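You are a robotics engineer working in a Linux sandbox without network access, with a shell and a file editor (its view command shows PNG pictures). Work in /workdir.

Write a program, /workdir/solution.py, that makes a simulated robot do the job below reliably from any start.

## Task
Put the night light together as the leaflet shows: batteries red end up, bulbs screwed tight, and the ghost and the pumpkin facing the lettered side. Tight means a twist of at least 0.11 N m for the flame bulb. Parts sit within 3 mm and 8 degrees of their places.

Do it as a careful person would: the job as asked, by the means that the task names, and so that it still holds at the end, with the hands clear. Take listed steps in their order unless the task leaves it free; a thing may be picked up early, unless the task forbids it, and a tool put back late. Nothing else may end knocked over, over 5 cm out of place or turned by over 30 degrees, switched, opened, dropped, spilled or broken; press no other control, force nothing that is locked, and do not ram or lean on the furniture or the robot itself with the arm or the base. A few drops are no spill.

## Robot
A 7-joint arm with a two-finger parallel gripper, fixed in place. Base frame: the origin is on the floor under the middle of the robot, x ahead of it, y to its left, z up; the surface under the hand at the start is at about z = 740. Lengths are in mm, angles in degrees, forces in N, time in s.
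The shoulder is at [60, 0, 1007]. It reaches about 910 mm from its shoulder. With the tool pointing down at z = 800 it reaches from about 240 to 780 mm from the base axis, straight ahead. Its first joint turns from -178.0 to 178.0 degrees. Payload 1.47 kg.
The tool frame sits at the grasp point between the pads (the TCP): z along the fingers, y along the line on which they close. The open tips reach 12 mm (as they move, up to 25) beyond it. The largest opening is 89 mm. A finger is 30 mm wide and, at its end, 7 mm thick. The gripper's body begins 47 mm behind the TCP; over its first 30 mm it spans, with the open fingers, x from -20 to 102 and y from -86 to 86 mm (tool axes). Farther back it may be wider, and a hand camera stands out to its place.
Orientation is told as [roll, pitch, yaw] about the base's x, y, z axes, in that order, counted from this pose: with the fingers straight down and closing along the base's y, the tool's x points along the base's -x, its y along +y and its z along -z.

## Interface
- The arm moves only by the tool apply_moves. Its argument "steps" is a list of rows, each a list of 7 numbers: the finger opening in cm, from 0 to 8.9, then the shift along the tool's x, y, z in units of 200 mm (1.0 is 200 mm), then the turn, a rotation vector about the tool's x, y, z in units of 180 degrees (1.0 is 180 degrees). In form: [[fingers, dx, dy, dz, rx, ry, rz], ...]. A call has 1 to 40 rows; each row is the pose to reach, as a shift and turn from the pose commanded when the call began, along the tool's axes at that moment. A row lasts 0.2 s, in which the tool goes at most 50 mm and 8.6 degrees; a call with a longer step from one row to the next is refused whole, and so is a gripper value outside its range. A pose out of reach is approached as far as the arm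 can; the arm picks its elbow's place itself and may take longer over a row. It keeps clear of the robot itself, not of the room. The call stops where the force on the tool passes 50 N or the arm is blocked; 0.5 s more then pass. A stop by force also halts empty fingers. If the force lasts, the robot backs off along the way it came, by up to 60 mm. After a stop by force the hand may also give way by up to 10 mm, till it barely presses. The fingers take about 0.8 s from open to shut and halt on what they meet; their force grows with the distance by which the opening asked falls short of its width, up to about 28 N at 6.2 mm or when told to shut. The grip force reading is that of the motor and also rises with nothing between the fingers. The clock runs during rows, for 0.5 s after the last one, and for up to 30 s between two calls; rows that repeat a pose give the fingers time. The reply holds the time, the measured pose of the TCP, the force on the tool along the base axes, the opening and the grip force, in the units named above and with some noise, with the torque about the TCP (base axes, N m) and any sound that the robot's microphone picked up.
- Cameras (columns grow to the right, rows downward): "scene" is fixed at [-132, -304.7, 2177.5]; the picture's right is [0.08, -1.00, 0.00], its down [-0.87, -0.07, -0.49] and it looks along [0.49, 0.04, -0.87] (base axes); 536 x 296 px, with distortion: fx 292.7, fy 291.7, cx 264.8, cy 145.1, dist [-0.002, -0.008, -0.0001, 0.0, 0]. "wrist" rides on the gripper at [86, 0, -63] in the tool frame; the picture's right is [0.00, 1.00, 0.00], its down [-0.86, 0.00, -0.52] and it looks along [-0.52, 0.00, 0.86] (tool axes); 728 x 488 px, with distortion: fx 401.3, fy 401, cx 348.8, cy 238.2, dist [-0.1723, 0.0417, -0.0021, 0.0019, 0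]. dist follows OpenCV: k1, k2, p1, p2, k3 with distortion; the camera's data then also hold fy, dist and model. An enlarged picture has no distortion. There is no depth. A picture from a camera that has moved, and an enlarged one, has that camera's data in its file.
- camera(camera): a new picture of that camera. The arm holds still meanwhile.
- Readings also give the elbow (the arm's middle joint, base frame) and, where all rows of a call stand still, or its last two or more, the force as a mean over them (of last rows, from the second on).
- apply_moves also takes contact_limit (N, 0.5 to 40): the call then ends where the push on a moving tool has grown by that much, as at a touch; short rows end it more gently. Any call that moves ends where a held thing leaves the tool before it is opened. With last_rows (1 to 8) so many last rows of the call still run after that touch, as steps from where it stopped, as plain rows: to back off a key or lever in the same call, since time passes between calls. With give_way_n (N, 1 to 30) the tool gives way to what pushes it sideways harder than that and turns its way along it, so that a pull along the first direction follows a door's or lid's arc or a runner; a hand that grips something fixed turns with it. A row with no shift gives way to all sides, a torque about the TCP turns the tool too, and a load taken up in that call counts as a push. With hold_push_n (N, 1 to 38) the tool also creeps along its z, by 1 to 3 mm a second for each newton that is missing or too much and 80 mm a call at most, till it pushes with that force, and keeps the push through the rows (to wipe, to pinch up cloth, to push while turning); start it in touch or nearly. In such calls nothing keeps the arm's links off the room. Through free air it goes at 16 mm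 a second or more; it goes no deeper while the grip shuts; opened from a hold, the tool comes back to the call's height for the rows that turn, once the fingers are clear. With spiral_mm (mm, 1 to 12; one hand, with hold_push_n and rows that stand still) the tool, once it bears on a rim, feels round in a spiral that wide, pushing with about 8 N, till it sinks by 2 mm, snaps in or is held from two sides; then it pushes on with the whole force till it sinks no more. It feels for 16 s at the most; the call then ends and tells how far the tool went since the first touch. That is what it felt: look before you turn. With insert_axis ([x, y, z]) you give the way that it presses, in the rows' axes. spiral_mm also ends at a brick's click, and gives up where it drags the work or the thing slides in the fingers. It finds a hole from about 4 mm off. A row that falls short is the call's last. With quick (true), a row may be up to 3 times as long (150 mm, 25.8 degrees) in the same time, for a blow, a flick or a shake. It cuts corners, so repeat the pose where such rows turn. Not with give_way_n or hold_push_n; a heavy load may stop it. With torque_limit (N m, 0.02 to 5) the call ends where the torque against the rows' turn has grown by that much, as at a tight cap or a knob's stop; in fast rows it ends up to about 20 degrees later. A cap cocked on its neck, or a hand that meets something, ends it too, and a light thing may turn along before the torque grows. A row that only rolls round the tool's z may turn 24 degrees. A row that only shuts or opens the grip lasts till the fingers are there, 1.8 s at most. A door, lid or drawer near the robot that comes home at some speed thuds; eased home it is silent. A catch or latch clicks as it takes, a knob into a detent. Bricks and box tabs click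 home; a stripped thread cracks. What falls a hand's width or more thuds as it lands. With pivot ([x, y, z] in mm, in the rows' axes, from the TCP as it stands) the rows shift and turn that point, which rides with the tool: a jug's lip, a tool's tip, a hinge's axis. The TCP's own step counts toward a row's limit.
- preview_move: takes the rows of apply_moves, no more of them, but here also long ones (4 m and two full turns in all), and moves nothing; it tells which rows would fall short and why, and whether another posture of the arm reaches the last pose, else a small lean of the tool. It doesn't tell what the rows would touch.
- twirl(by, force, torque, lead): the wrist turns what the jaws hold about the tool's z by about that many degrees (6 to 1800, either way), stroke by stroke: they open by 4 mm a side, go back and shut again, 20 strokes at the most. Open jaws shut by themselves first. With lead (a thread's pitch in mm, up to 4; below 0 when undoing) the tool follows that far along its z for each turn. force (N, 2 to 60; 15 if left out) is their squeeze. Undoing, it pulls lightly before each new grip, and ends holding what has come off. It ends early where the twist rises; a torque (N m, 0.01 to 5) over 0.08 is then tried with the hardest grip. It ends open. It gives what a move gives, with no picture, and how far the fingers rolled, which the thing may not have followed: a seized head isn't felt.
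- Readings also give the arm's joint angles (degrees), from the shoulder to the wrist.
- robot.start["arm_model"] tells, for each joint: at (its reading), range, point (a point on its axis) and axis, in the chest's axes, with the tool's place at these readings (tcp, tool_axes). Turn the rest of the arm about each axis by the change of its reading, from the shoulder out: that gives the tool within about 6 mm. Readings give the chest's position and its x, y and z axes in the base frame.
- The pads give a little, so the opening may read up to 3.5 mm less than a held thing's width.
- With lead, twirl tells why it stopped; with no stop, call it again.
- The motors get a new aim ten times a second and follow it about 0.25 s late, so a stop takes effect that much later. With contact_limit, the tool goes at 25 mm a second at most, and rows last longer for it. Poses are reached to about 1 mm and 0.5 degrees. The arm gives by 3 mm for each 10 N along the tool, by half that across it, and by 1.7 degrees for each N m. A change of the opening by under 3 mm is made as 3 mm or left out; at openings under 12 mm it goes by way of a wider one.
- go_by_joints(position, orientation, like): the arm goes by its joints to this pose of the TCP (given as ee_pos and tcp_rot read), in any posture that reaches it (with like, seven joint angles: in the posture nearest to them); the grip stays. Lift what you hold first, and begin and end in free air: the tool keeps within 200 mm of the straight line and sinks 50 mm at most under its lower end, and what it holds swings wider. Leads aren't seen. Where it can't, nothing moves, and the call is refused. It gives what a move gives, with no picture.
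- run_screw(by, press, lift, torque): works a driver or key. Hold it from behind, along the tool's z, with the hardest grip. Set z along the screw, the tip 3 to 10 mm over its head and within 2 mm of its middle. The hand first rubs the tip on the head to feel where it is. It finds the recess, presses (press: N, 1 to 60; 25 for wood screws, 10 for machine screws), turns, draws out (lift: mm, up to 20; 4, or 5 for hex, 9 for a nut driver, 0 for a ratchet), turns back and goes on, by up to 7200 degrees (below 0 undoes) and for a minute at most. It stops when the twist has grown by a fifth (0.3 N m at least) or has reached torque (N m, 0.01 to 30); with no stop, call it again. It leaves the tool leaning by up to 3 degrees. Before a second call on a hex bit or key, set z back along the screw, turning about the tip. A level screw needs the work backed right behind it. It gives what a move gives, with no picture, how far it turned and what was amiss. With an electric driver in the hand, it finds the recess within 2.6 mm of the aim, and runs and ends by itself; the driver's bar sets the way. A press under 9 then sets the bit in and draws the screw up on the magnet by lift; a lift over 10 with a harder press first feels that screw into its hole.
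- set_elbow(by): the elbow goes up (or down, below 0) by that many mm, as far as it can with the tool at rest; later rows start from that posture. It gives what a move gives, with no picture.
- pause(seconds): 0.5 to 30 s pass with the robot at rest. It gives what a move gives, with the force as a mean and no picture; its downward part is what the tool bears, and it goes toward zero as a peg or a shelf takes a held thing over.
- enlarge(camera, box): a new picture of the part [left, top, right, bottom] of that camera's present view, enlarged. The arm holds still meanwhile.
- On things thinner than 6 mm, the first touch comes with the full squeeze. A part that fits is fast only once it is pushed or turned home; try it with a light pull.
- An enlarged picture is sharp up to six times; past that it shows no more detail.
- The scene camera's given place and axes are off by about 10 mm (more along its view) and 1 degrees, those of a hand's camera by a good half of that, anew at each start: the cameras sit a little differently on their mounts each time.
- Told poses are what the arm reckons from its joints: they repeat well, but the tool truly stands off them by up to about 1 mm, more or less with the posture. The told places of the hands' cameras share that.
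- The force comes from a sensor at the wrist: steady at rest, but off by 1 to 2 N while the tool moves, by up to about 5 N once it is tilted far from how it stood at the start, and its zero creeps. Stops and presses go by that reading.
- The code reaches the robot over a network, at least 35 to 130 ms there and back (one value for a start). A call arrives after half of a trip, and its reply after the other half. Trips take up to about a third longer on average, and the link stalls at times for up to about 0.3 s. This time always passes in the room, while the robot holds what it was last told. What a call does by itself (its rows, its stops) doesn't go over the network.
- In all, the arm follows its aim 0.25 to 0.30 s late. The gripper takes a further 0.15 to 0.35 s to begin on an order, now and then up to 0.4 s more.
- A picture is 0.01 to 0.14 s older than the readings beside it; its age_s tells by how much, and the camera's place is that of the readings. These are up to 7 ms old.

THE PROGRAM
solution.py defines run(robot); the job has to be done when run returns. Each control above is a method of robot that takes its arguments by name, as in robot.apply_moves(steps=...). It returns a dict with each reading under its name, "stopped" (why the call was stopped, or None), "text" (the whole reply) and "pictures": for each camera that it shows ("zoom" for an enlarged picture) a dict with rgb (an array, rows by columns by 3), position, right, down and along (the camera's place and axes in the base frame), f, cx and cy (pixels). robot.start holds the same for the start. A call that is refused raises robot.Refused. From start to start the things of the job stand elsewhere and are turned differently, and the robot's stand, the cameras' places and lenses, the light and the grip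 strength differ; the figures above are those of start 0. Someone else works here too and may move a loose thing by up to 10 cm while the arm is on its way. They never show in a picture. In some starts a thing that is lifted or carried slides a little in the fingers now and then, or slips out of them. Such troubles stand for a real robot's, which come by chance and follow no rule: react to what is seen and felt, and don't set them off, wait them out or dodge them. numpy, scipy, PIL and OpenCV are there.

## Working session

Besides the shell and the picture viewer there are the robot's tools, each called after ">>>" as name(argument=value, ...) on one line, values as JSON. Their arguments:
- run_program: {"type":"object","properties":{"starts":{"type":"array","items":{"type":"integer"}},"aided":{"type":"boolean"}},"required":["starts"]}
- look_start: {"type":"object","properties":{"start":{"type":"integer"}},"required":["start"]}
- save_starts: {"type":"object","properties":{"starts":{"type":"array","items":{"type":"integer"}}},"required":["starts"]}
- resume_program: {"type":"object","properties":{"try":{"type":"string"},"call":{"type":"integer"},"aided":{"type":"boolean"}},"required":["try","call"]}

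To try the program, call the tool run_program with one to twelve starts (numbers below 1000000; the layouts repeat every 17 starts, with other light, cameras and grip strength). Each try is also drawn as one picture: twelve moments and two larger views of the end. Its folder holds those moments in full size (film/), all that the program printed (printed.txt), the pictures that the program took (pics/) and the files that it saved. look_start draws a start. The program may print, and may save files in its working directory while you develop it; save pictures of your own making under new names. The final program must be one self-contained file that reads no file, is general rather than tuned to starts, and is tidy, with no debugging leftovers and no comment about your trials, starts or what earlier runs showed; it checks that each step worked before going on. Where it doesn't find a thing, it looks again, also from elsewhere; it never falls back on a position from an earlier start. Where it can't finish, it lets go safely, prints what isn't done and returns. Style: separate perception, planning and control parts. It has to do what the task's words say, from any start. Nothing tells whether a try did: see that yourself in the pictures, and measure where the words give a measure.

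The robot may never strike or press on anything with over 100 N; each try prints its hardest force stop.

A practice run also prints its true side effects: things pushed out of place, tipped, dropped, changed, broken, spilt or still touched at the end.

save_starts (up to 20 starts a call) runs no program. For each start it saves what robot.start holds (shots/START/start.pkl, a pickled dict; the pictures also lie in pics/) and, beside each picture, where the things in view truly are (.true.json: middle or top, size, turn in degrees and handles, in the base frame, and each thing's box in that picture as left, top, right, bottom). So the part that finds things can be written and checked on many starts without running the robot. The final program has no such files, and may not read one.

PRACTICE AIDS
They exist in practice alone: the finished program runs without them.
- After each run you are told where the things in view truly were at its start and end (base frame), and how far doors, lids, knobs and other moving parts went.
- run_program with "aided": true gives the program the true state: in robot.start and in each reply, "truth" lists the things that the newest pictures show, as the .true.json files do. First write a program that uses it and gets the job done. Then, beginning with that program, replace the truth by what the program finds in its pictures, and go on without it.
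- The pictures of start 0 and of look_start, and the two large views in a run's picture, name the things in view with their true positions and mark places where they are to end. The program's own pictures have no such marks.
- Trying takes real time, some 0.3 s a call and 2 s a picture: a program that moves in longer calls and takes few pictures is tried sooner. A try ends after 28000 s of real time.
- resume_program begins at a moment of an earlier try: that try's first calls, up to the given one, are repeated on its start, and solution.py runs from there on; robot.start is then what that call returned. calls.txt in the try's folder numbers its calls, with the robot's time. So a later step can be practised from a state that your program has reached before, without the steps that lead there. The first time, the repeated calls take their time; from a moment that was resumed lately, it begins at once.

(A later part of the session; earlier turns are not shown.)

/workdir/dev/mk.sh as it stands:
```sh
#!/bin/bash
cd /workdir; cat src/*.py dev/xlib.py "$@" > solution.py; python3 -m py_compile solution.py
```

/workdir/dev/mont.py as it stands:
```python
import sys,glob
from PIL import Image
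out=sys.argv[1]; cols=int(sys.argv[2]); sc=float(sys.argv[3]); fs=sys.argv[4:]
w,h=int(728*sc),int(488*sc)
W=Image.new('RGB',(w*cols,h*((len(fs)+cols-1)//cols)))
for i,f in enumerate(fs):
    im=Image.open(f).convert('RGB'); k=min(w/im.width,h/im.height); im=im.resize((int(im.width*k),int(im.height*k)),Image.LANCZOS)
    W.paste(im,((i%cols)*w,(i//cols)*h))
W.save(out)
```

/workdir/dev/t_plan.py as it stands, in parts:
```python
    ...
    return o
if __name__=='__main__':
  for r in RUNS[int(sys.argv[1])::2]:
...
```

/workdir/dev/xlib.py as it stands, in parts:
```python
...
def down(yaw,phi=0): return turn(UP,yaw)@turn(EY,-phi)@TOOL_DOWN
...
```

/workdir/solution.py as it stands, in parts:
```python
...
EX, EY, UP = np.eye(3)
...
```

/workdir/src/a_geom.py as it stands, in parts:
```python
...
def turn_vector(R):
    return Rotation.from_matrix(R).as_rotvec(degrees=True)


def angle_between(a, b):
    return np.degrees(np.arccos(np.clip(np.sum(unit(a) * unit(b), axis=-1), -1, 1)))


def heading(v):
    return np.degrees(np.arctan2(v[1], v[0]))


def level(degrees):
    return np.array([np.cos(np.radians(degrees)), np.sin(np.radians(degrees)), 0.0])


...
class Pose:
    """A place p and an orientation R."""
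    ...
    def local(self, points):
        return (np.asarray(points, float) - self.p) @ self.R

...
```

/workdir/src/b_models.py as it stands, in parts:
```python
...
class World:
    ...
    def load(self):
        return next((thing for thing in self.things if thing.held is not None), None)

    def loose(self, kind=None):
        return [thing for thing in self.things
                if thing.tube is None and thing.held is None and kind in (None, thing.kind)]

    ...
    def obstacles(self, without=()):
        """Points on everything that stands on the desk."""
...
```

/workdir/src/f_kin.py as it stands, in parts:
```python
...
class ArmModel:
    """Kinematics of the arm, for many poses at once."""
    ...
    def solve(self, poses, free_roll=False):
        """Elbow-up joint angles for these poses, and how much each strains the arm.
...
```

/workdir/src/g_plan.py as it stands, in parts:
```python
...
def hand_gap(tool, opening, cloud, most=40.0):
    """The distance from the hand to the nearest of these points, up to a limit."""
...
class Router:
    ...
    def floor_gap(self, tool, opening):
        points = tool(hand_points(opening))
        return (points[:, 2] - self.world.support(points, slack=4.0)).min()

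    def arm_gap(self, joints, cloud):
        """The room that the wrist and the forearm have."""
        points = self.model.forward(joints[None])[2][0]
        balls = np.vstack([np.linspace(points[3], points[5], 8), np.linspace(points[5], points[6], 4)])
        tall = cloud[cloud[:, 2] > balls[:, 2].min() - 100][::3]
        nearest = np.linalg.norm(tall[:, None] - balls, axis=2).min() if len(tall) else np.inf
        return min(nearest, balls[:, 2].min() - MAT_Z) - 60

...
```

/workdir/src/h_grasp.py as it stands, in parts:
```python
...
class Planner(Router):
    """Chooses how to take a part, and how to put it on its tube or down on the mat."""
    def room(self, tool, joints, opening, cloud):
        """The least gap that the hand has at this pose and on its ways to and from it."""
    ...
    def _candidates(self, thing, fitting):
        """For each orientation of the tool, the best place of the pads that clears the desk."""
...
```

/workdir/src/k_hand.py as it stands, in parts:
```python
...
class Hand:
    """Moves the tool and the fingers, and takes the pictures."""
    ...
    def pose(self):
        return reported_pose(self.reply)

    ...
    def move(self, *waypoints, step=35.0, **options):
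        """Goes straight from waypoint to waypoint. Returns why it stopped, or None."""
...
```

```bash
cd /workdir; ls runs/012_start11 runs/012_start11/pics | head -40; ls runs/010_start10 runs/009_start10; cat runs/009_start10/printed.txt | cut -c1-220 | head -60
```

```text
runs/012_start11:
calls.txt
film
film.png
log.pkl
mount.pkl
pics
printed.txt
solution.py
things.pkl
world.pkl

runs/012_start11/pics:
000_scene.json
000_scene.png
000_wrist.json
000_wrist.png
003_wrist.json
003_wrist.png
009_wrist.json
009_wrist.png
014_wrist.json
014_wrist.png
020_wrist.json
020_wrist.png
025_wrist.json
025_wrist.png
031_wrist.json
031_wrist.png
035_wrist.json
035_wrist.png
038_wrist.json
038_wrist.png
042_wrist.json
042_wrist.png
045_wrist.json
045_wrist.png
049_zoom.json
049_zoom.png
052_zoom.json
runs/009_start10:
calls.txt
film
film.png
pics
printed.txt
solution.py

runs/010_start10:
calls.txt
film
film.png
log.pkl
pics
printed.txt
solution.py
grip t 200.8 [558.8, -160.7, 867.9] [-0.1, -0.7, 31.8] F [0.2, 0.2, 0.0] T [-0.01, 0.02, -0.03] op 30.8 27.9   {'mean force': [0.25, 0.08, -0.16]}
29.4 0.19 162.0 82.0   | 27.0 0.15 160.0 82.0   | 24.4 0.12 158.0 82.0   | 22.4 0.42 157.0 82.0   | 20.0 0.38 157.0 82.0   | 17.5 0.4 157.0 82.0   | 14.7 0.34 157.0 82.0   | 12.2 0.35 157.0 82.0   | 9.8 0.31 157.0 82.0  
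twirl .3 t 255.2 [558.9, -161.6, 868.5] [0.2, -0.5, -9.6] F [-0.3, 0.1, -0.2] T [0.0, -0.04, -0.01] op 46.4 0.0 STOP the twist at the wrist rose to the torque asked for {'mean force': [-0.02, -0.14, 0.01], 'fingers rolle
([559.0, -161.0, 866.0], 158.0, 0) ([546.0, -241.0, 809.0], 81.0, 0)
twirl .6 t 270.0 [559.4, -162.5, 868.1] [0.3, -0.5, -24.5] F [0.1, 0.1, 0.1] T [-0.01, 0.03, -0.01] op 46.0 0.0   {'mean force': [-0.03, -0.72, -0.31], 'fingers rolled': 60.0, 'strokes': 1}
([559.0, -161.0, 866.0], 156.0, 0) ([546.0, -241.0, 809.0], 81.0, 0)
```

View /workdir/start0/pics/000_wrist.png

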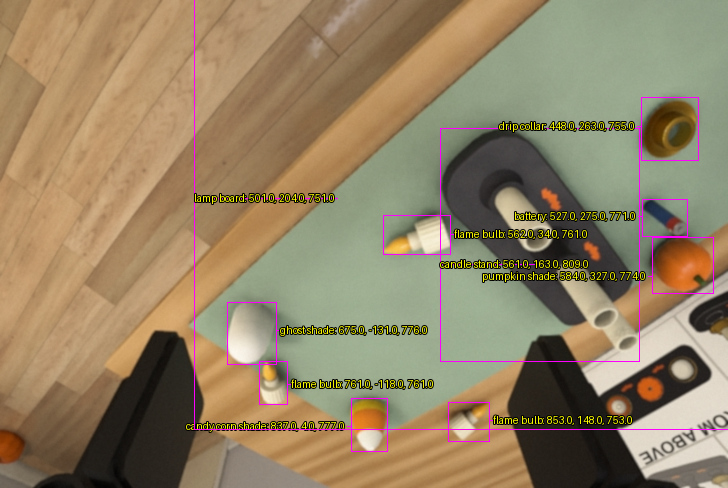

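```bash
cd /workdir; cat dev/e5.py dev/e6.py dev/e7.py; cat runs/008_start10/printed.txt | cut -c1-260 | head -40;  cat runs/010_start10/printed.txt | cut -c1-260 | head -40
```

```text
def grasp(psi,phi,h,d,w):
    e=level(psi); z=-np.cos(np.radians(phi))*UP+np.sin(np.radians(phi))*e; y=level(psi+90)
    return Pose(h*UP+(d-tip_depth(w))*z,np.array([np.cross(y,z),y,z]).T)
def rest(z): return lambda p:np.r_[p.axis[:2]*2000,(p.p[2]-z)/1.5]
def inhand(H,g0):
    T=H.pose
    def prior(p):
        l=T.inverse()@p; return np.r_[(l.p-g0.p)/[3,1,3],(l.axis-g0.axis)/[.1,.02,.1]]
    return prior
def setup(robot):
    H=Hand(robot); S=Pose([548,-240,746],turn(UP,82)); V=[]
    c=S([0,0,100])
    for P in (Pose(c+[-40,0,130],down(10)),Pose(c+[0,0,100],down(80)),Pose(c+[-20,0,180],down(150,-25)),Pose(c+[0,0,100],down(-170)),Pose(c+[0,0,130],down(-90,-20))):
        if fly(H,P,980): V.append(keep('cal',H.look()))
    H.mount_error=calibrate(V)
    for v in V: v.camera=v.told@H.mount_error
    S,q=fit_outline(V,STAND_BODY,S,up); print(H.mount_error.p,turn_vector(H.mount_error.R),S.p,heading(S.R[:,0]),q)
    return H,S
up=lambda p:p.axis[:2]*2000
def pick(H,kind,P,g,w,prior):
    b=[(SHAPES[kind],Pose())]; T=P@g
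    fly(H,T.shifted([0,0,60]),950); H.set_fingers(w+16)
    v=keep(kind+'_hover',H.look_at(cube(P(SHAPES[kind].middle),26))); P2,q=fit_outline([v],b,P,prior); print(kind,'fit',P2.p,P2.axis,round(q,2))
    P2=Pose(P2.p,swing(P.axis,P2.axis)@P.R); T=P2@g
    H.move(T.shifted([0,0,60]),T,step=20); show(H,'down'); H.set_fingers(w-8); show(H,'shut')
    held=H.pose.inverse()@P2
    H.move(H.pose.shifted([0,0,70]),step=20); show(H,'lift')
    v=keep(kind+'_held',H.look_at(cube((H.pose@held)(SHAPES[kind].middle),26)),held=held.__dict__)
    P3,q=fit_outline([v],b,H.pose@held,inhand(H,held),spans=(3,1.5,.8)); h2=H.pose.inverse()@P3; print(' held',held.p,held.axis,'->',h2.p,h2.axis,round(q,2))
    return Pose(h2.p,swing(held.axis,h2.axis)@held.R)
def over(H,kind,held,S,i,spin,gap=12):
    top=S(TUBE_TOPS[i]); goal=Pose(top+[0,0,gap],turn(UP,spin)); 
    fly(H,goal@held.inverse(),1000)
    v=keep(kind+'_over',H.look_at(np.r_[cube(top+[0,0,-10],20),cube(goal(SHAPES[kind].middle),24)]))
    P3,q=fit_outline([v],[(SHAPES[kind],Pose())],H.pose@held,inhand(H,held),[(TUBE,Pose(top))],spans=(2,1.5,.8))
    tp,q2=fit_outline([v],[(TUBE,Pose())],Pose(top),lambda p:np.r_[p.axis[:2]*2000,(p.p-top)/1.5],[(SHAPES[kind],P3)],spans=(2,1.5,.8))
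    print(' over',P3.p-goal.p,P3.axis,round(q,2),'tube',tp.p-top,round(q2,2))
    T=H.pose.turned(swing(P3.axis,UP),P3.p).shifted(tp.p+[0,0,3]-P3.p); H.move(T); print(' err',H.pose.p-T.p)
    return T.shifted([0,0,-3])
def lower(H,T,depth,step=2,lim=4):
    r=H.move(T.shifted([0,0,-depth]),step=step,contact_limit=lim); show(H,' lower %.1f'%(T.p[2]-H.pose.p[2]))
def away(H,w):
    H.set_fingers(w+8); H.move(H.pose.shifted([0,0,75]),step=20)
def run(robot):
    H,S=setup(robot)
    held=pick(H,'collar',Pose([378,-41,746]),grasp(60,0,14,7,33),33,rest(746))
    T=over(H,'collar',held,S,2,50); lower(H,T,66); scene(H,S([80,0,100]),30); away(H,33); print(truth(H,'collar'))
    held=pick(H,'battery',Pose([571,-14,746]),grasp(60,0,42,7,14),14,rest(746))
    T=over(H,'battery',held,S,2,50); lower(H,T,32); scene(H,S([80,0,100]),30); away(H,14); keep('b',H.look_at(cube(S([80,0,90]),30))); print(truth(H,'battery'))
    a=level(-148); P=Pose(np.array([338,-239,761.5])-30*a,np.array([UP*-1,np.cross(a,-UP),a]).T)
    g=grasp(0,50,12,3,31); print((P@g).R)
    held=pick(H,'bulb',P,g,31,lambda p:np.r_[p.axis[2]*300,(p.p[2]-761.5)/1.5])
    T=over(H,'bulb',held,S,2,-10); lower(H,T,20,1,3); scene(H,S([80,0,100]),30); keep('b',H.look_at(cube(S([80,0,110]),35)))
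    H.set_fingers(45); keep('b',H.look_at(cube(S([80,0,110]),35))); H.move(H.pose.shifted(-50*H.pose.axis),step=20); scene(H,S([80,0,100]),30); print(truth(H,'bulb'),truth(H,'stand'))
    dump()
def run(robot):
    H=resumed(robot,10)
    H.mount_error=Pose([2.34,1.06,-5.86],Rotation.from_rotvec([.36,-.13,-.1],degrees=True).as_matrix())
    S=Pose([548.57,-239.2,746.28],turn(UP,82.13)); top=S(TUBE_TOPS[2]); b=[(SHAPES['bulb'],Pose())]
    P=Pose(top-[0,0,6]); g=grasp(150,0,12,6,31)
    def see(tag):
        v=keep(tag,H.look_at(cube(top+[0,0,10],32))); Q,q=fit_outline([v],b,P,lambda p:np.r_[p.axis[:2]*20,(p.p-top)[:2]/.5],spans=(6,3,1.5,.8)); print(tag,Q.p-top,Q.axis,round(q,2),truth(H,'bulb')[0],truth(H,'stand')); return Q
    fly(H,(P@g).shifted([0,0,50]),1000); Q=see('before')
    H.move(Pose(Q.p)@g,step=15); H.set_fingers(25); show(H,'grip')
    for k in range(3):
        H.reply=robot.twirl(by=720,force=15,torque=0.14,lead=2); print([l for l in H.reply['text'].split('\\n')][-3:]); show(H,'twirl')
        Q=see('after'); P=Q
        if H.reply['stopped']: break
    H.set_fingers(45);H.move(H.pose.shifted([0,0,70])); see('end')
    P=Pose([498,-460,746])
    held=pick(H,'corn',P,grasp(-10,0,14,9,48),48,rest(746))
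    dump()
def run(robot):
    H=resumed(robot,10)
    H.mount_error=Pose([2.34,1.06,-5.86],Rotation.from_rotvec([.36,-.13,-.1],degrees=True).as_matrix())
    S=Pose([548.57,-239.2,746.28],turn(UP,82.13)); top=S(TUBE_TOPS[2])
    H.reply=robot.twirl(by=270,force=15,torque=0.2,lead=2); show(H,'twirl'); print(truth(H,'bulb')[0]); H.asked_opening=45
    H.move(Pose(H.pose.p,down(170)))
    H.set_fingers(0); show(H,'grip'); T=H.pose
    for k in range(26):
        H.reply=robot.apply_moves(steps=[[0,0,0,0,0,0,5/180]]*3); print(H.reply['tcp_rot'][2],H.reply['ft_torque'][2],truth(H,'bulb')[0][1],H.reply.get('sound',''),H.reply['stopped'] or '',end='| ')
        if H.reply['ft_torque'][2]>.3: break
    show(H)
    H.set_fingers(45); H.move(H.pose.shifted([0,0,80]))
    held=pick(H,'corn',Pose([498,-460,746]),grasp(-10,0,14,9,48),48,rest(746))
    bulb=Pose(top-[0,0,12]); goal=Pose(bulb.p+[0,0,66],turn(UP,20)); fly(H,goal@held.inverse(),1020)
    v=keep('corn_over',H.look_at(np.r_[cube(top+[0,0,10],20),cube(goal([0,0,30]),26)]))
    P3,q=fit_outline([v],[(SHAPES['corn'],Pose())],H.pose@held,inhand(H,held),spans=(2,1.5,.8))
    tp,q2=fit_outline([v],[(SHAPES['bulb'],Pose())],bulb,lambda p:np.r_[p.axis[:2]*2000,(p.p-bulb.p)/1.5],[(SHAPES['corn'],P3)],spans=(2,1.5,.8))
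    print(' over',P3.p-goal.p,P3.axis,round(q,2),'bulb',tp.p-bulb.p,round(q2,2))
    T=H.pose.turned(swing(P3.axis,UP),P3.p).shifted(tp.p+[0,0,62]-P3.p); H.move(T); T=T.shifted([0,0,-62])
    lower(H,T,-15,2,4); scene(H,top,30); print(truth(H,'corn'))
    H.move(H.pose.shifted([0,0,-4]),step=1); show(H,'press'); print(truth(H,'corn'))
    H.move(H.pose.shifted([0,0,3]),step=1)
    away(H,48); print(truth(H,'corn')); scene(H,top,30)
    held=pick(H,'pumpkin',Pose([384,-325,746]),grasp(90,0,20,10,53),53,rest(746)); print(truth(H,'pump'))
    fly(H,Pose([400,150,950],down(-150,70)));scene(H,[400,150,950],30)
    dump()
before [-0.33 -0.51 -5.81] [ 0. -0.  1.] 0.96 ([559.0, -160.0, 872.0], 157.0, 0) [([548.0, -240.0, 809.0], 82.0, 0)]
grip t 116.7 [559.3, -161.1, 873.0] [-0.2, 0.0, 149.8] F [0.2, -2.4, -0.1] T [-0.04, 0.01, -0.02] op 30.8 16.6   {'mean force': [0.0, -1.59, -0.03]}
['clock: 169.0\nee_pos: [558.9, -161.1, 869.9]\ntcp_rot: [-0.7, -0.3, 150.2]\nft_force: [0.1, 0.3, -0.2]\nmean force: [0.12, 0.16, -0.3]\nft_torque: [-0.03, 0.02, 0.0]\nopening: 46.4\ngrasp_force: 0.1\njoint angles: [-12.0, 16.7, -6.6, 112.5, 3.4, 51.1, 9.3]\n
twirl t 169.0 [558.9, -161.1, 869.9] [-0.7, -0.3, 150.2] F [0.1, 0.3, -0.2] T [-0.03, 0.02, 0.0] op 46.4 0.1   {'mean force': [0.12, 0.16, -0.3], 'fingers rolled': 720.0, 'strokes': 6}
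after [  0.01  -0.24 -10.16] [ 0. -0.  1.] 0.98 ([559.0, -160.0, 868.0], 162.0, 0) [([548.0, -240.0, 809.0], 82.0, 0)]
['clock: 198.2\nee_pos: [558.9, -160.5, 867.9]\ntcp_rot: [-0.1, -0.7, 31.8]\nft_force: [0.2, 0.0, -0.2]\nmean force: [0.13, 0.05, -0.28]\nft_torque: [0.0, 0.02, 0.0]\nopening: 45.6\ngrasp_force: 0.1\njoint angles: [15.9, 20.0, -36.6, 113.0, 15.8, 51.3, 119.1]\
twirl t 198.2 [558.9, -160.5, 867.9] [-0.1, -0.7, 31.8] F [0.2, 0.0, -0.2] T [0.0, 0.02, 0.0] op 45.6 0.1 STOP the twist at the wrist rose to the torque asked for {'mean force': [0.13, 0.05, -0.28], 'fingers rolled': 308.0, 'strokes': 4}
after [  0.22  -0.24 -12.22] [-0. -0.  1.] 0.97 ([559.0, -160.0, 866.0], 165.0, 0) [([548.0, -240.0, 809.0], 82.0, 0)]
end [  0.1   -0.1  -11.68] [-0. -0.  1.] 0.97 ([559.0, -160.0, 866.0], 165.0, 0) [([548.0, -240.0, 809.0], 82.0, 0)]
corn fit [ 499.69 -459.59  747.2 ] [ 0. -0.  1.] 0.93
down t 207.9 [500.0, -460.1, 775.7] [-0.3, 0.3, -9.8] F [0.2, 0.1, 0.1] T [-0.01, 0.03, 0.0] op 63.6 0.1   
shut t 210.2 [500.0, -459.8, 775.4] [-0.3, 0.4, -9.8] F [0.0, 0.2, 0.2] T [-0.03, 0.01, 0.0] op 46.7 22.3   {'mean force': [0.03, 0.12, 0.13]}
lift t 211.6 [499.3, -459.4, 844.7] [-0.2, 0.4, -9.8] F [0.2, 0.0, -0.3] T [0.01, 0.02, 0.0] op 46.7 21.6   
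 held [ 0.15  0.31 28.2 ] [ 0.01 -0.01 -1.  ] -> [ 0.17  0.54 27.53] [ 0.01 -0.01 -1.  ] 0.96
twirl t 189.6 [558.4, -161.3, 868.3] [0.0, -1.1, 59.8] F [0.1, -0.1, -0.2] T [0.01, 0.01, 0.0] op 45.2 0.0   {'mean force': [0.05, -0.21, -0.35], 'fingers rolled': 270.0, 'strokes': 3}
([559.0, -160.0, 867.0], -107.0, 0)
grip t 195.5 [558.9, -160.6, 867.8] [-0.1, 0.2, 169.8] F [0.3, 1.8, 0.1] T [-0.02, 0.01, 0.0] op 30.8 27.7   {'mean force': [0.13, 0.93, -0.11]}
164.6 0.0 -112.0  | 160.0 0.0 -117.0  | 154.8 0.01 -122.0  | 149.8 0.0 -127.0  | 145.0 0.01 -132.0  | 140.1 0.01 -136.0  | 134.9 0.0 -142.0  | 129.9 0.01 -147.0  | 125.1 0.01 -152.0  | 119.8 0.02 -157.0  | 115.2 0.01 -161.0  | 110.1 0.02 -166.0  | 104.8 0.01 -
corn fit [ 499.2  -459.53  747.58] [-0. -0.  1.] 0.97
down t 230.1 [499.1, -459.4, 775.1] [0.1, 0.0, -10.0] F [0.2, 0.0, 0.1] T [0.02, 0.03, 0.0] op 64.0 0.0   
shut t 232.3 [499.1, -459.4, 774.9] [0.1, 0.0, -10.0] F [-0.1, -0.3, 0.2] T [0.06, -0.03, 0.0] op 46.7 21.8   {'mean force': [-0.16, -0.27, 0.14]}
lift t 233.7 [499.1, -459.3, 845.3] [0.1, 0.0, -10.0] F [-0.1, -0.3, -0.3] T [0.06, -0.01, -0.01] op 46.7 21.8   
 held [-0.12 -0.15 27.32] [ 0.  0. -1.] -> [-0.65  0.65 27.42] [ 0. -0. -1.] 0.96
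 over [ 0.46 -0.62  1.09] [0. 0. 1.] 0.96 bulb [0.29 0.01 0.32] 0.92
 lower -29.0 t 245.5 [559.8, -160.1, 892.8] [0.2, 0.5, 10.3] F [1.3, -0.9, -0.6] T [0.03, -0.04, 0.0] op 46.7 21.5 STOP stopped in row 19: the force on the tool changed by as much as was asked; the commanded pose now lies on the r 
[([558.0, -160.0, 895.0], 5.0, 1)]
press t 247.1 [559.7, -160.2, 889.9] [0.1, 0.5, 10.3] F [0.4, -0.9, 0.5] T [0.02, -0.07, 0.0] op 46.7 21.8   
[([558.0, -160.0, 892.0], 5.0, 1)]
[([558.0, -160.0, 891.0], 7.0, 0)]
pumpkin fit [ 384.41 -325.31  747.14] [-0.  0.  1.] 0.96
down t 258.7 [384.4, -326.0, 779.7] [-0.1, 0.0, 90.3] F [-0.4, -0.1, 0.4] T [0.03, -0.05, -0.01] op 68.8 0.1   
shut t 260.9 [384.4, -325.7, 779.7] [-0.1, 0.0, 90.4] F [-0.3, -0.2, 0.3] T [0.04, -0.04, 0.0] op 53.2 27.3   {'mean force': [-0.24, -0.18, 0.32]}
lift t 262.3 [384.2, -325.6, 850.0] [-0.1, 0.0, 90.4] F [-0.3, 0.0, -0.1] T [0.01, -0.04, -0.01] op 53.2 26.9   
 held [-0.39  0.05 32.56] [-0. -0. -1.] -> [-0.65 -0.92 32.83] [ 0.04 -0.   -1.  ] 0.86
[([385.0, -326.0, 845.0], 0.0, 0)]
```

```bash
cd /workdir; cat runs/007_start10/printed.txt | cut -c1-230 | head -50; cat runs/012_start11/calls.txt | head -12 | cut -c1-200; python3 - <<'E'
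import pickle
st=pickle.load(open('/workdir/shots/11/start.pkl','rb'))
print({k:(v if k not in('pictures','arm_model','text') else '...') for k,v in st.items()})
import json,glob
print(open(glob.glob('/workdir/shots/11/pics/*scene*.true.json')[0]).read()[:900])
E
```

```text
[ 2.34  1.06 -5.86] [ 0.36 -0.13 -0.1 ] [ 548.57 -239.2   747.28] 82.1281297727657 0.8955067920585162
collar fit [379.77 -39.67 744.89] [-0. -0.  1.] 0.79
down t 33.0 [380.3, -39.8, 776.2] [0.1, 0.3, 59.7] F [-0.2, 0.4, -0.1] T [-0.05, -0.04, 0.0] op 48.8 0.1   
shut t 35.2 [380.4, -39.9, 776.2] [0.1, 0.3, 59.7] F [-0.2, 0.3, 0.2] T [-0.03, -0.02, 0.0] op 31.5 22.1   {'mean force': [-0.15, 0.27, 0.24]}
lift t 36.6 [380.0, -40.2, 846.6] [0.1, 0.3, 59.7] F [0.1, 0.4, -0.3] T [-0.05, 0.0, 0.0] op 31.5 22.3   
 held [-0.05  0.61 31.31] [ 0.01  0.   -1.  ] -> [-0.1  -0.48 31.19] [ 0.03 -0.   -1.  ] 0.98
 over [ 1.2   0.15 -1.02] [-0. -0.  1.] 0.98 tube [-0.24  0.41 -0.25] 0.97
 err [-0.33 -0.18  0.12]
 lower 63.1 t 50.7 [558.0, -158.6, 816.4] [-0.1, 1.4, 109.9] F [0.1, 0.5, 0.4] T [-0.04, 0.02, 0.0] op 31.5 22.4 STOP stopped in row 35: the force on the tool changed by as much as was asked; the commanded pose now lies on the row
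[([559.0, -160.0, 795.0], 112.0, 0), ([447.0, 196.0, 755.0], -157.0, 0), ([337.0, 133.0, 755.0], 101.0, 0)]
battery fit [572.23 -13.43 746.44] [-0. -0.  1.] 0.98
down t 61.0 [572.7, -13.2, 805.6] [-0.1, 0.0, 59.8] F [0.0, 0.0, 0.0] T [-0.01, 0.0, 0.0] op 29.6 0.0   
shut t 62.6 [572.7, -13.1, 806.8] [-0.1, 0.0, 59.8] F [0.1, 0.1, -0.2] T [0.0, 0.03, -0.01] op 14.1 20.2   {'mean force': [0.12, 0.0, -0.05]}
lift t 64.1 [572.8, -13.3, 876.5] [-0.1, 0.0, 59.8] F [0.3, 0.4, -0.2] T [-0.06, 0.04, -0.01] op 14.1 20.4   
 held [ 0.52  0.34 60.36] [ 0. -0. -1.] -> [ 0.04  0.33 60.2 ] [ 0.01 -0.02 -1.  ] 1.0
 over [ 0.76  0.14 -0.09] [-0. -0.  1.] 0.99 tube [-0.07  0.38 -0.7 ] 0.83
 err [-0.34 -0.31 -0.09]
 lower 32.4 t 74.4 [558.4, -158.9, 876.0] [-0.9, 0.7, 109.7] F [0.1, 0.3, -0.3] T [-0.06, 0.03, -0.01] op 14.1 20.3   
[([559.0, -160.0, 829.0], 122.0, 0), ([377.0, 191.0, 771.0], 44.0, 0), ([529.0, 261.0, 771.0], 11.0, 0)]
[[ 0.65  0.53  0.55]
 [ 0.41 -0.85  0.34]
 [ 0.64 -0.   -0.77]]
bulb fit [ 365.8  -225.2   761.44] [-0.84 -0.53 -0.  ] 1.0
down t 86.2 [344.2, -240.0, 777.9] [0.2, 39.8, -147.3] F [0.0, 0.5, 0.0] T [-0.06, 0.0, -0.05] op 46.7 0.0   
shut t 88.4 [343.3, -239.5, 777.9] [0.2, 39.8, -147.3] F [0.2, 0.3, 0.0] T [-0.02, 0.01, -0.02] op 30.4 27.4   {'mean force': [0.18, 0.33, -0.02]}
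lift t 89.8 [343.9, -239.6, 848.2] [0.2, 39.7, -147.3] F [0.1, 0.3, -0.2] T [-0.04, -0.01, -0.03] op 30.4 27.4   
 held [ 9.95  0.02 29.71] [-0.77 -0.   -0.64] -> [ 9.42 -0.01 29.81] [-0.77 -0.   -0.64] 1.0
 over [2.45 0.67 0.69] [-0.01 -0.    1.  ] 1.0 tube [ 0.98 -0.77 -0.15] 0.84
 err [-0.08 -0.61  0.57]
 lower 6.2 t 102.9 [542.5, -157.9, 867.4] [-0.4, -50.3, -9.6] F [0.1, 0.4, -0.5] T [-0.04, -0.01, 0.0] op 30.4 27.1 STOP stopped in row 11: the force on the tool changed by as much as was asked; the commanded pose now lies on the 
[([559.0, -160.0, 872.0], 157.0, 0), ([419.0, -577.0, 761.0], -9.0, 90), ([336.0, -426.0, 762.0], -50.0, 90)] [([548.0, -240.0, 809.0], 82.0, 0)]
1 1.3 s apply_moves
2 5.0 s go_by_joints
3 5.0 s camera
4 9.2 s apply_moves
5 11.1 s go_by_joints
6 11.9 s apply_moves
7 12.0 s camera
8 13.1 s pause
9 15.7 s apply_moves
10 16.5 s apply_moves
11 16.6 s camera
12 17.7 s pause
{'stopped': None, 'text': '...', 'clock': 0.0, 'ee_pos': [412.9, 224.4, 1023.6], 'tcp_rot': [0.0, 0.0, 0.0], 'ft_force': [0.0, 0.0, 0.0], 'ft_torque': [0.0, 0.0, 0.0], 'opening': 88.8, 'grasp_force': 0.0, 'joint angles': [48.1, -11.9, -14.3, 119.8, -3.1, 71.8, -144.9], 'elbow': [63.1, -16.9, 1304.0], 'chest position': [-0.0, 0.2, 1007.1], 'chest axes': [[1.0, 0.0, 0.0], [0.0, 1.0, 0.0], [0.0, 0.0, 1.0]], 'pictures': '...', 'arm_model': '...'}
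{"time_s": 0.0, "things": [{"name": "candle stand", "centre": [448.0, 352.0, 809.0], "size": [250.0, 90.0, 127.0], "yaw": -53.0, "tilt": 0, "foot_top_z": [746.0, 873.0], "box": [165, 128, 224, 179]}, {"name": "drip collar", "centre": [380.0, 250.0, 755.0], "size": [54.0, 54.0, 18.0], "yaw": -124.0, "tilt": 0, "foot_top_z": [746.0, 764.0], "box": [218, 164, 225, 174]}, {"name": "battery", "centre": [544.0, 433.0, 747.0], "size": [14.0, 14.0, 50.0], "yaw": 137.0, "tilt": 90, "foot_top_z": [740.0, 754.0], "box": [176, 138, 186, 147]}, {"name": "drip collar", "centre": [168.0, 441.0, 755.0], "size": [54.0, 54.0, 18.0], "yaw": 38.0, "tilt": 0, "foot_top_z": [746.0, 764.0], "box": [155, 213, 172, 227]}, {"name": "battery", "centre": [106.0, 460.0, 771.0], "size": [14.0, 14.0, 50.0], "yaw": 100.0, "tilt": 0, "foot_top_z": [746.0, 796.0], "box": [148, 227, 157, 240]}, {"name": "drip collar", "ce
```

```bash
cd /workdir; export OMP_NUM_THREADS=1 OPENBLAS_NUM_THREADS=1; ls shots; cat > /tmp/t1.py <<'E'
__name__='x'
exec(open('/workdir/dev/t_plan.py').read())
r='012_start11'
W=pickle.load(open(f'/workdir/runs/{r}/world.pkl','rb'))
st=pickle.load(open(f'/workdir/shots/11/start.pkl','rb')); PL=Planner(ArmModel(st),W,None)
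for t in W.things: print(t.kind,W.mat.local(t.middle).round(),round(t.tilt),W.mat.R.T@t.pose.axis)
print(W.mat.local(W.leaflet.p),W.mat.local(W.stand.p),heading(W.mat.R.T@W.stand.R[:,0]), W.mat.local(PL.model.shoulder))
t=[t for t in W.loose('battery') if abs(W.mat.local(t.middle)[1]-190)<10][0]
for fit in (True,False):
    o=list(PL._candidates(t,fit)); print(fit,len(o))
    if not o: continue
    Q,s=PL.model.solve([x[0] for x in o]); cloud=W.obstacles(without=[t])
    for i in np.argsort([x[2] for x in o])[:14]:
        T,w,c,sty=o[i]; print(sty,round(c,1),'lean',round(angle_between(T.axis,-UP)),'strain',round(s[i],1),Q[i].round(),'floor',round(PL.floor_gap(T,w+7),1),'arm',round(PL.arm_gap(Q[i],cloud)),'hand',round(hand_gap(T,w+7,cloud),1),'room',round(PL.room(T,Q[i],w+7,cloud),1))
E
sed -i 's/^__name__.*//' /tmp/t1.py; sed -i "s/^if __name__=='__main__':/if len(sys.argv)>1:/" dev/t_plan.py; python3 /tmp/t1.py
```

```text
0
1
10
11
12
13
14
15
16
2
3
4
5
6
7
8
9
collar [-17. -54.  10.] 0 [-0.  0.  1.]
collar [-302.  -70.    9.] 0 [0. 0. 1.]
pumpkin [171. -79.  29.] 0 [-0.  0.  1.]
collar [-342.  164.    9.] 15 [-0.    0.26  0.97]
bulb [ 88. -28.  17.] 90 [0.79 0.62 0.  ]
ghost [408.  93.  31.] 1 [-0.01 -0.01  1.  ]
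corn [343. -46.  33.] 0 [0. 0. 1.]
bulb [343. 192.  11.] 90 [ 0.49  0.87 -0.01]
battery [-31. 190.   2.] 92 [ 0.    1.   -0.03]
bulb [470. -54.  10.] 91 [-0.7  -0.71 -0.01]
cup [-208.   84.    8.] 0 [ 0. -0.  1.]
cup [-278.   84.    8.] 0 [-0. -0.  1.]
battery [-359. -100.   25.] 0 [ 0. -0.  1.]
cup [-348.   84.    8.] 0 [-0. -0.  1.]
battery [-439.   33.   19.] 0 [0. 0. 1.]
[-69.9  224.95  -6.  ] [-40.68  65.99   0.44] -8.05985057789989 [ -65.55 -456.65  261.1 ]
True 8
(30, 42, np.int64(199)) 4.5 lean 62 strain inf [ -20.  107. -123.   37. -166.  164. -117.] floor -6.2 arm 76 hand -12.8 room -12.8
(40, 42, np.int64(199)) 5.1 lean 52 strain inf [ -20.  104. -125.   33. -165.  157. -120.] floor 2.6 arm 100 hand -18.7 room -18.7
(80, 42, np.int64(71)) 5.1 lean 12 strain inf [ 42.  73.  -0.  33.  -0.  86. 177.] floor 2.0 arm -2 hand -23.0 room -2.5
(50, 42, np.int64(157)) 5.4 lean 42 strain inf [ -30.  100. -119.   30. -164.  140. -105.] floor 2.4 arm 129 hand -33.5 room -33.5
(30, 42, np.int64(257)) 5.6 lean 62 strain inf [ -29.  108. -103.   30. -163.  132.  -80.] floor -7.1 arm 40 hand -10.6 room -10.6
(30, 42, np.int64(257)) 5.6 lean 62 strain inf [   1.  107. -147.   30. -165.  165. -135.] floor -7.1 arm 10 hand -13.7 room -13.7
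(80, 42, np.int64(155)) 7.4 lean 12 strain inf [ 41.  74.   1.  30.   3.  88. 175.] floor 1.8 arm -3 hand -21.5 room -3.1
(80, 42, np.int64(155)) 7.4 lean 12 strain inf [ 44.  72.  -1.  34.  -3.  86. 180.] floor 1.8 arm 0 hand -24.4 room -0.1
False 354
(90, 25, np.int64(0)) 0.0 lean 2 strain inf [ 42.  50.  -0.  76.  -0.  56. 177.] floor 5.2 arm 41 hand -0.3 room -0.3
(-90, 25, np.int64(0)) 0.0 lean 2 strain 0.0 [42. 50. -0. 76. -0. 56. -3.] floor 5.2 arm 41 hand -12.5 room -12.5
(-90, 25, np.int64(0)) 0.3 lean 4 strain 0.0 [44. 50. -1. 76. -4. 56.  1.] floor 4.0 arm 42 hand -12.0 room -12.0
(90, 25, np.int64(0)) 0.3 lean 4 strain inf [  44.   50.   -1.   76.   -4.   56. -179.] floor 4.0 arm 42 hand 0.0 room 0.0
(90, 25, np.int64(0)) 0.3 lean 4 strain inf [ 40.  50.   1.  76.   4.  57. 174.] floor 4.0 arm 39 hand -1.5 room -1.5
(-90, 25, np.int64(0)) 0.3 lean 4 strain 0.0 [40. 50.  1. 76.  4. 57. -6.] floor 4.0 arm 39 hand -12.5 room -12.5
(100, 25, np.int64(55)) 0.5 lean 8 strain inf [ 42.  43.   0.  91.   1.  38. 177.] floor 3.4 arm 39 hand -4.5 room -4.5
(-100, 25, np.int64(55)) 0.5 lean 8 strain 0.0 [42. 43.  0. 91.  1. 38. -3.] floor 3.4 arm 39 hand -16.7 room -16.7
(80, 25, np.int64(121)) 0.6 lean 12 strain inf [ 42.  60.  -0.  56.  -0.  76. 177.] floor 3.8 arm 19 hand -11.4 room -11.4
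(-80, 25, np.int64(121)) 0.6 lean 12 strain 0.0 [42. 60. -0. 56. -0. 76. -3.] floor 3.8 arm 19 hand -13.4 room -13.4
(100, 10, np.int64(10)) 0.8 lean 8 strain inf [ 42.  40.   0.  96.   1.  36. 177.] floor -2.1 arm 29 hand -16.4 room -16.4
(-100, 10, np.int64(10)) 0.8 lean 8 strain 0.0 [42. 40.  0. 96.  1. 36. -3.] floor -2.1 arm 29 hand -7.1 room -7.1
(-90, 25, np.int64(0)) 0.9 lean 8 strain 0.0 [ 38.  50.   2.  75.   8.  58. -10.] floor 2.8 arm 38 hand -12.0 room -12.0
(90, 25, np.int64(0)) 0.9 lean 8 strain inf [ 38.  50.   2.  75.   8.  58. 170.] floor 2.8 arm 38 hand -2.8 room -2.8
```

```bash
cd /workdir; ls runs/012_start11/pics/*wrist.png | head -8; python3 dev/mont.py /tmp/a.png 2 0.9 runs/012_start11/pics/014_wrist.png runs/012_start11/pics/020_wrist.png
```

```text
runs/012_start11/pics/000_wrist.png
runs/012_start11/pics/003_wrist.png
runs/012_start11/pics/009_wrist.png
runs/012_start11/pics/014_wrist.png
runs/012_start11/pics/020_wrist.png
runs/012_start11/pics/025_wrist.png
runs/012_start11/pics/031_wrist.png
runs/012_start11/pics/035_wrist.png
```

View /tmp/a.png

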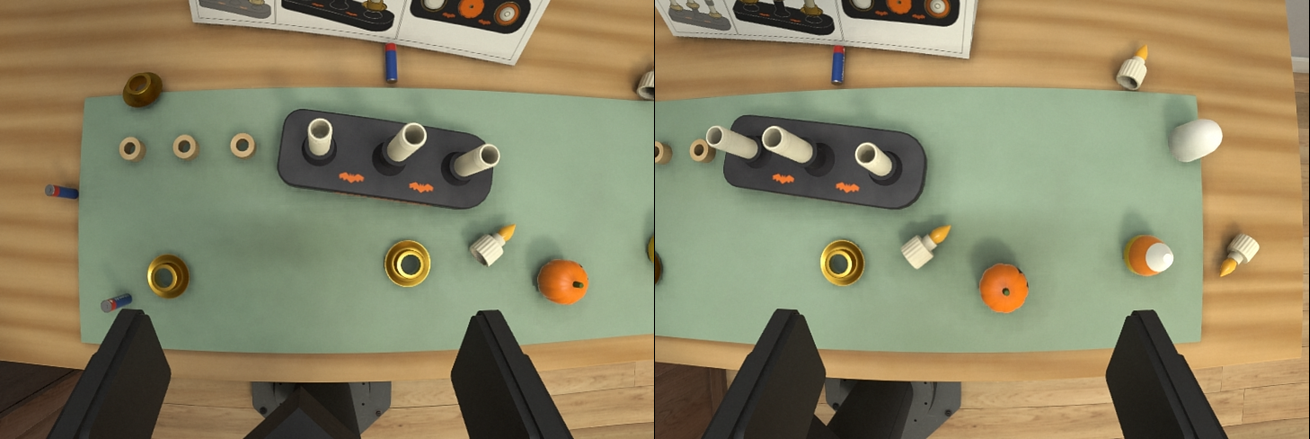

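```bash
cd /workdir; cat > dev/e9.py <<'E'
def run(robot):
    H=Hand(robot); print(H.model.limits.tolist()); print(H.joints)
    H.reply=robot.set_elbow(by=300); print('elbow',H.joints,H.reply['elbow'],H.reply['stopped'],H.pose.p,H.reply['clock'])
    az=heading(H.pose.p-H.model.shoulder)
    for r,z in ((450,1080),(640,1000)):
        p=H.model.shoulder*[1,1,0]+r*level(az-30)+z*UP
        s=H.move(Pose(p,down(az-30+60))); print('at',r,H.joints,s)
        for a in (30,15,0,-15,-30,-45):
            s=H.move(Pose(p,down(az-30+a))); print(a,H.joints,H.reply['elbow'],(s or '')[:60],np.round(turn_vector(H.pose.R.T@down(az-30+a)),1),H.reply['clock'])
        s=H.move(Pose(p,down(az-30)),Pose(p-[0,0,40],down(az-30))); print('dn',H.joints,s)
        s=H.move(Pose(p,down(az-30+90))); print('back',H.joints,s)
        s=H.move(Pose(p,down(az-30+150))); print('back',H.joints,s)
        H.reply=robot.set_elbow(by=300); print('elbow',H.joints,H.reply['elbow'],H.reply['stopped'],H.pose.p-p,H.reply['clock'])
E
dev/mk.sh dev/e9.py
```

```text
(no output)
```

>>> run_program(starts=[11], aided=true)

```text
start 11: the program ran to its end; ended at 31 s after 23 calls; force stops 0; side effects: none; picture: runs/013_start11/film.png
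truly, at the start (base frame, mm): candle stand middle [448.0, 352.0, 809.0], turned -53.0 degrees; drip collar middle [380.0, 250.0, 755.0], turned -124.0 degrees; battery middle [544.0, 433.0, 747.0], turned 137.0 degrees; drip collar middle [168.0, 441.0, 755.0], turned 38.0 degrees; battery middle [106.0, 460.0, 771.0], turned 100.0 degrees; drip collar middle [304.0, 634.0, 754.0], turned -120.0 degrees; battery middle [142.0, 610.0, 765.0], turned 138.0 degrees; ghost shade middle [785.0, 54.0, 776.0], turned 53.0 degrees; pumpkin shade middle [496.0, 100.0, 774.0], turned 75.0 degrees; candy corn shade middle [641.0, 1.0, 777.0], turned -134.0 degrees; flame bulb middle [473.0, 194.0, 761.0], turned -6.0 degrees; flame bulb middle [810.0, 169.0, 755.0], turned 16.0 degrees; flame bulb middle [725.0, -95.0, 755.0], turned 180.0 degrees; lamp board middle [431.0, 275.0, 751.0], turned -45.0 degrees; night light leaflet middle [613.0, 546.0, 873.0], turned -53.0 degrees
truly, at the end (base frame, mm): candle stand middle [448.0, 352.0, 809.0], turned -53.0 degrees; drip collar middle [380.0, 250.0, 755.0], turned -124.0 degrees; battery middle [544.0, 433.0, 747.0], turned 137.0 degrees; drip collar middle [168.0, 441.0, 755.0], turned 38.0 degrees; battery middle [106.0, 460.0, 771.0], turned 100.0 degrees; drip collar middle [304.0, 634.0, 754.0], turned -120.0 degrees; battery middle [142.0, 610.0, 765.0], turned 138.0 degrees; ghost shade middle [785.0, 54.0, 776.0], turned 53.0 degrees; pumpkin shade middle [496.0, 100.0, 774.0], turned 75.0 degrees; candy corn shade middle [641.0, 1.0, 777.0], turned -134.0 degrees; flame bulb middle [473.0, 194.0, 761.0], turned -6.0 degrees; flame bulb middle [810.0, 169.0, 755.0], turned 16.0 degrees; flame bulb middle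 [725.0, -95.0, 755.0], turned 180.0 degrees; lamp board middle [431.0, 275.0, 751.0], turned -45.0 degrees
[[-175.0, 175.0], [-116.0, 118.0], [-175.0, 175.0], [-3.0, 181.0], [-175.0, 175.0], [-95.0, 178.0], [-175.0, 175.0]]
[  48.1  -11.9  -14.3  119.8   -3.1   71.8 -144.9]
elbow [  48.1  -11.9  -14.3  119.8   -3.1   71.8 -144.9] [62.1, -17.0, 1304.1] None [ 412.9  224.5 1023.6] 0.9
at 450 [ 145.6  -95.5  -30.5   97.9  -86.8  149.8 -175.5] out of reach, approached as far as the arm can
30 [ 143.9  -94.2  -30.6   95.9  -87.9  149.5 -153.5] [314.1, -152.8, 1031.0]  [ 0.2  0.  -0.3] 5.1
15 [ 143.8  -94.2  -30.8   96.2  -87.8  149.2 -138.7] [313.9, -153.2, 1029.9]  [0.1 0.1 0.1] 6.1
0 [ 143.6  -93.8  -31.2   96.   -87.8  149.1 -123.6] [313.9, -152.9, 1031.9]  [-0.3 -0.  -0.1] 7.4
-15 [ 143.6  -93.9  -31.2   96.   -87.7  149.  -108.9] [313.9, -154.1, 1032.0]  [-0.1  0.   0.2] 8.4
-30 [143.2 -94.  -31.2  96.1 -87.4 148.7 -93.7] [313.0, -155.1, 1031.0]  [ 0.2 -0.1 -0.1] 9.6
-45 [143.  -93.6 -31.6  96.  -87.1 148.4 -78.8] [312.0, -156.1, 1032.9]  [ 0.  0. -0.] 10.6
dn [ 141.6 -100.4  -33.   102.7  -89.5  147.8 -123.7] None
back [ 145.1  -98.3  -29.2   99.3  -90.4  151.1 -175.6] out of reach, approached as far as the arm can
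back [ 145.1  -98.3  -29.2   99.3  -90.4  151.1 -175.5] out of reach, approached as far as the arm can
elbow [ 145.1  -98.3  -29.2   99.3  -90.4  151.1 -175.5] [318.0, -149.0, 1010.0] None [ -1.29   0.34 -17.  ] 17.0
at 640 [ 145.1  -98.3  -29.2   99.3  -90.4  151.1 -175.5] out of reach, approached as far as the arm can
30 [ 146.1  -98.9  -28.4   99.1  -91.9  151.9 -175.5] [320.1, -144.9, 1006.9] out of reach, approached as far as the arm can [ 0.   0.  21.9] 18.7
15 [ 157.5  -86.3  -45.9   56.3 -114.1  128.1 -170.2] [341.9, -76.0, 1062.0]  [ 0.5 -0.4 -0.1] 20.6
0 [ 157.1  -86.7  -46.1   57.8 -114.5  128.  -154.9] [342.2, -78.1, 1060.0]  [-0.3  0.2 -0. ] 21.6
-15 [ 157.9  -88.   -43.3   58.2 -117.2  129.2 -140.5] [344.0, -76.0, 1056.1]  [0.2 0.3 0.1] 22.6
-30 [ 158.4  -87.6  -43.5   57.  -117.5  129.4 -125.9] [344.0, -74.2, 1058.0]  [-0.2 -0.1  0.1] 23.9
-45 [ 159.5  -88.2  -41.1   56.8 -120.4  130.7 -111.5] [345.0, -70.0, 1056.0]  [-0.2 -0.2 -0.2] 25.1
dn [ 154.5  -93.3  -46.    65.2 -115.8  126.9 -153.1] None
back [ 150.3  -85.3  -58.4   62.6 -101.2  119.9 -175.2] out of reach, approached as far as the arm can
back [ 148.3  -81.5  -65.    62.3  -93.9  115.7 -175.3] out of reach, approached as far as the arm can
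elbow [ 146.7  -77.6  -71.6   62.3  -87.   111.6 -175.3] [324.1, -114.1, 1086.0] None [ -0.52  -0.34 -29.6 ] 30.8
```

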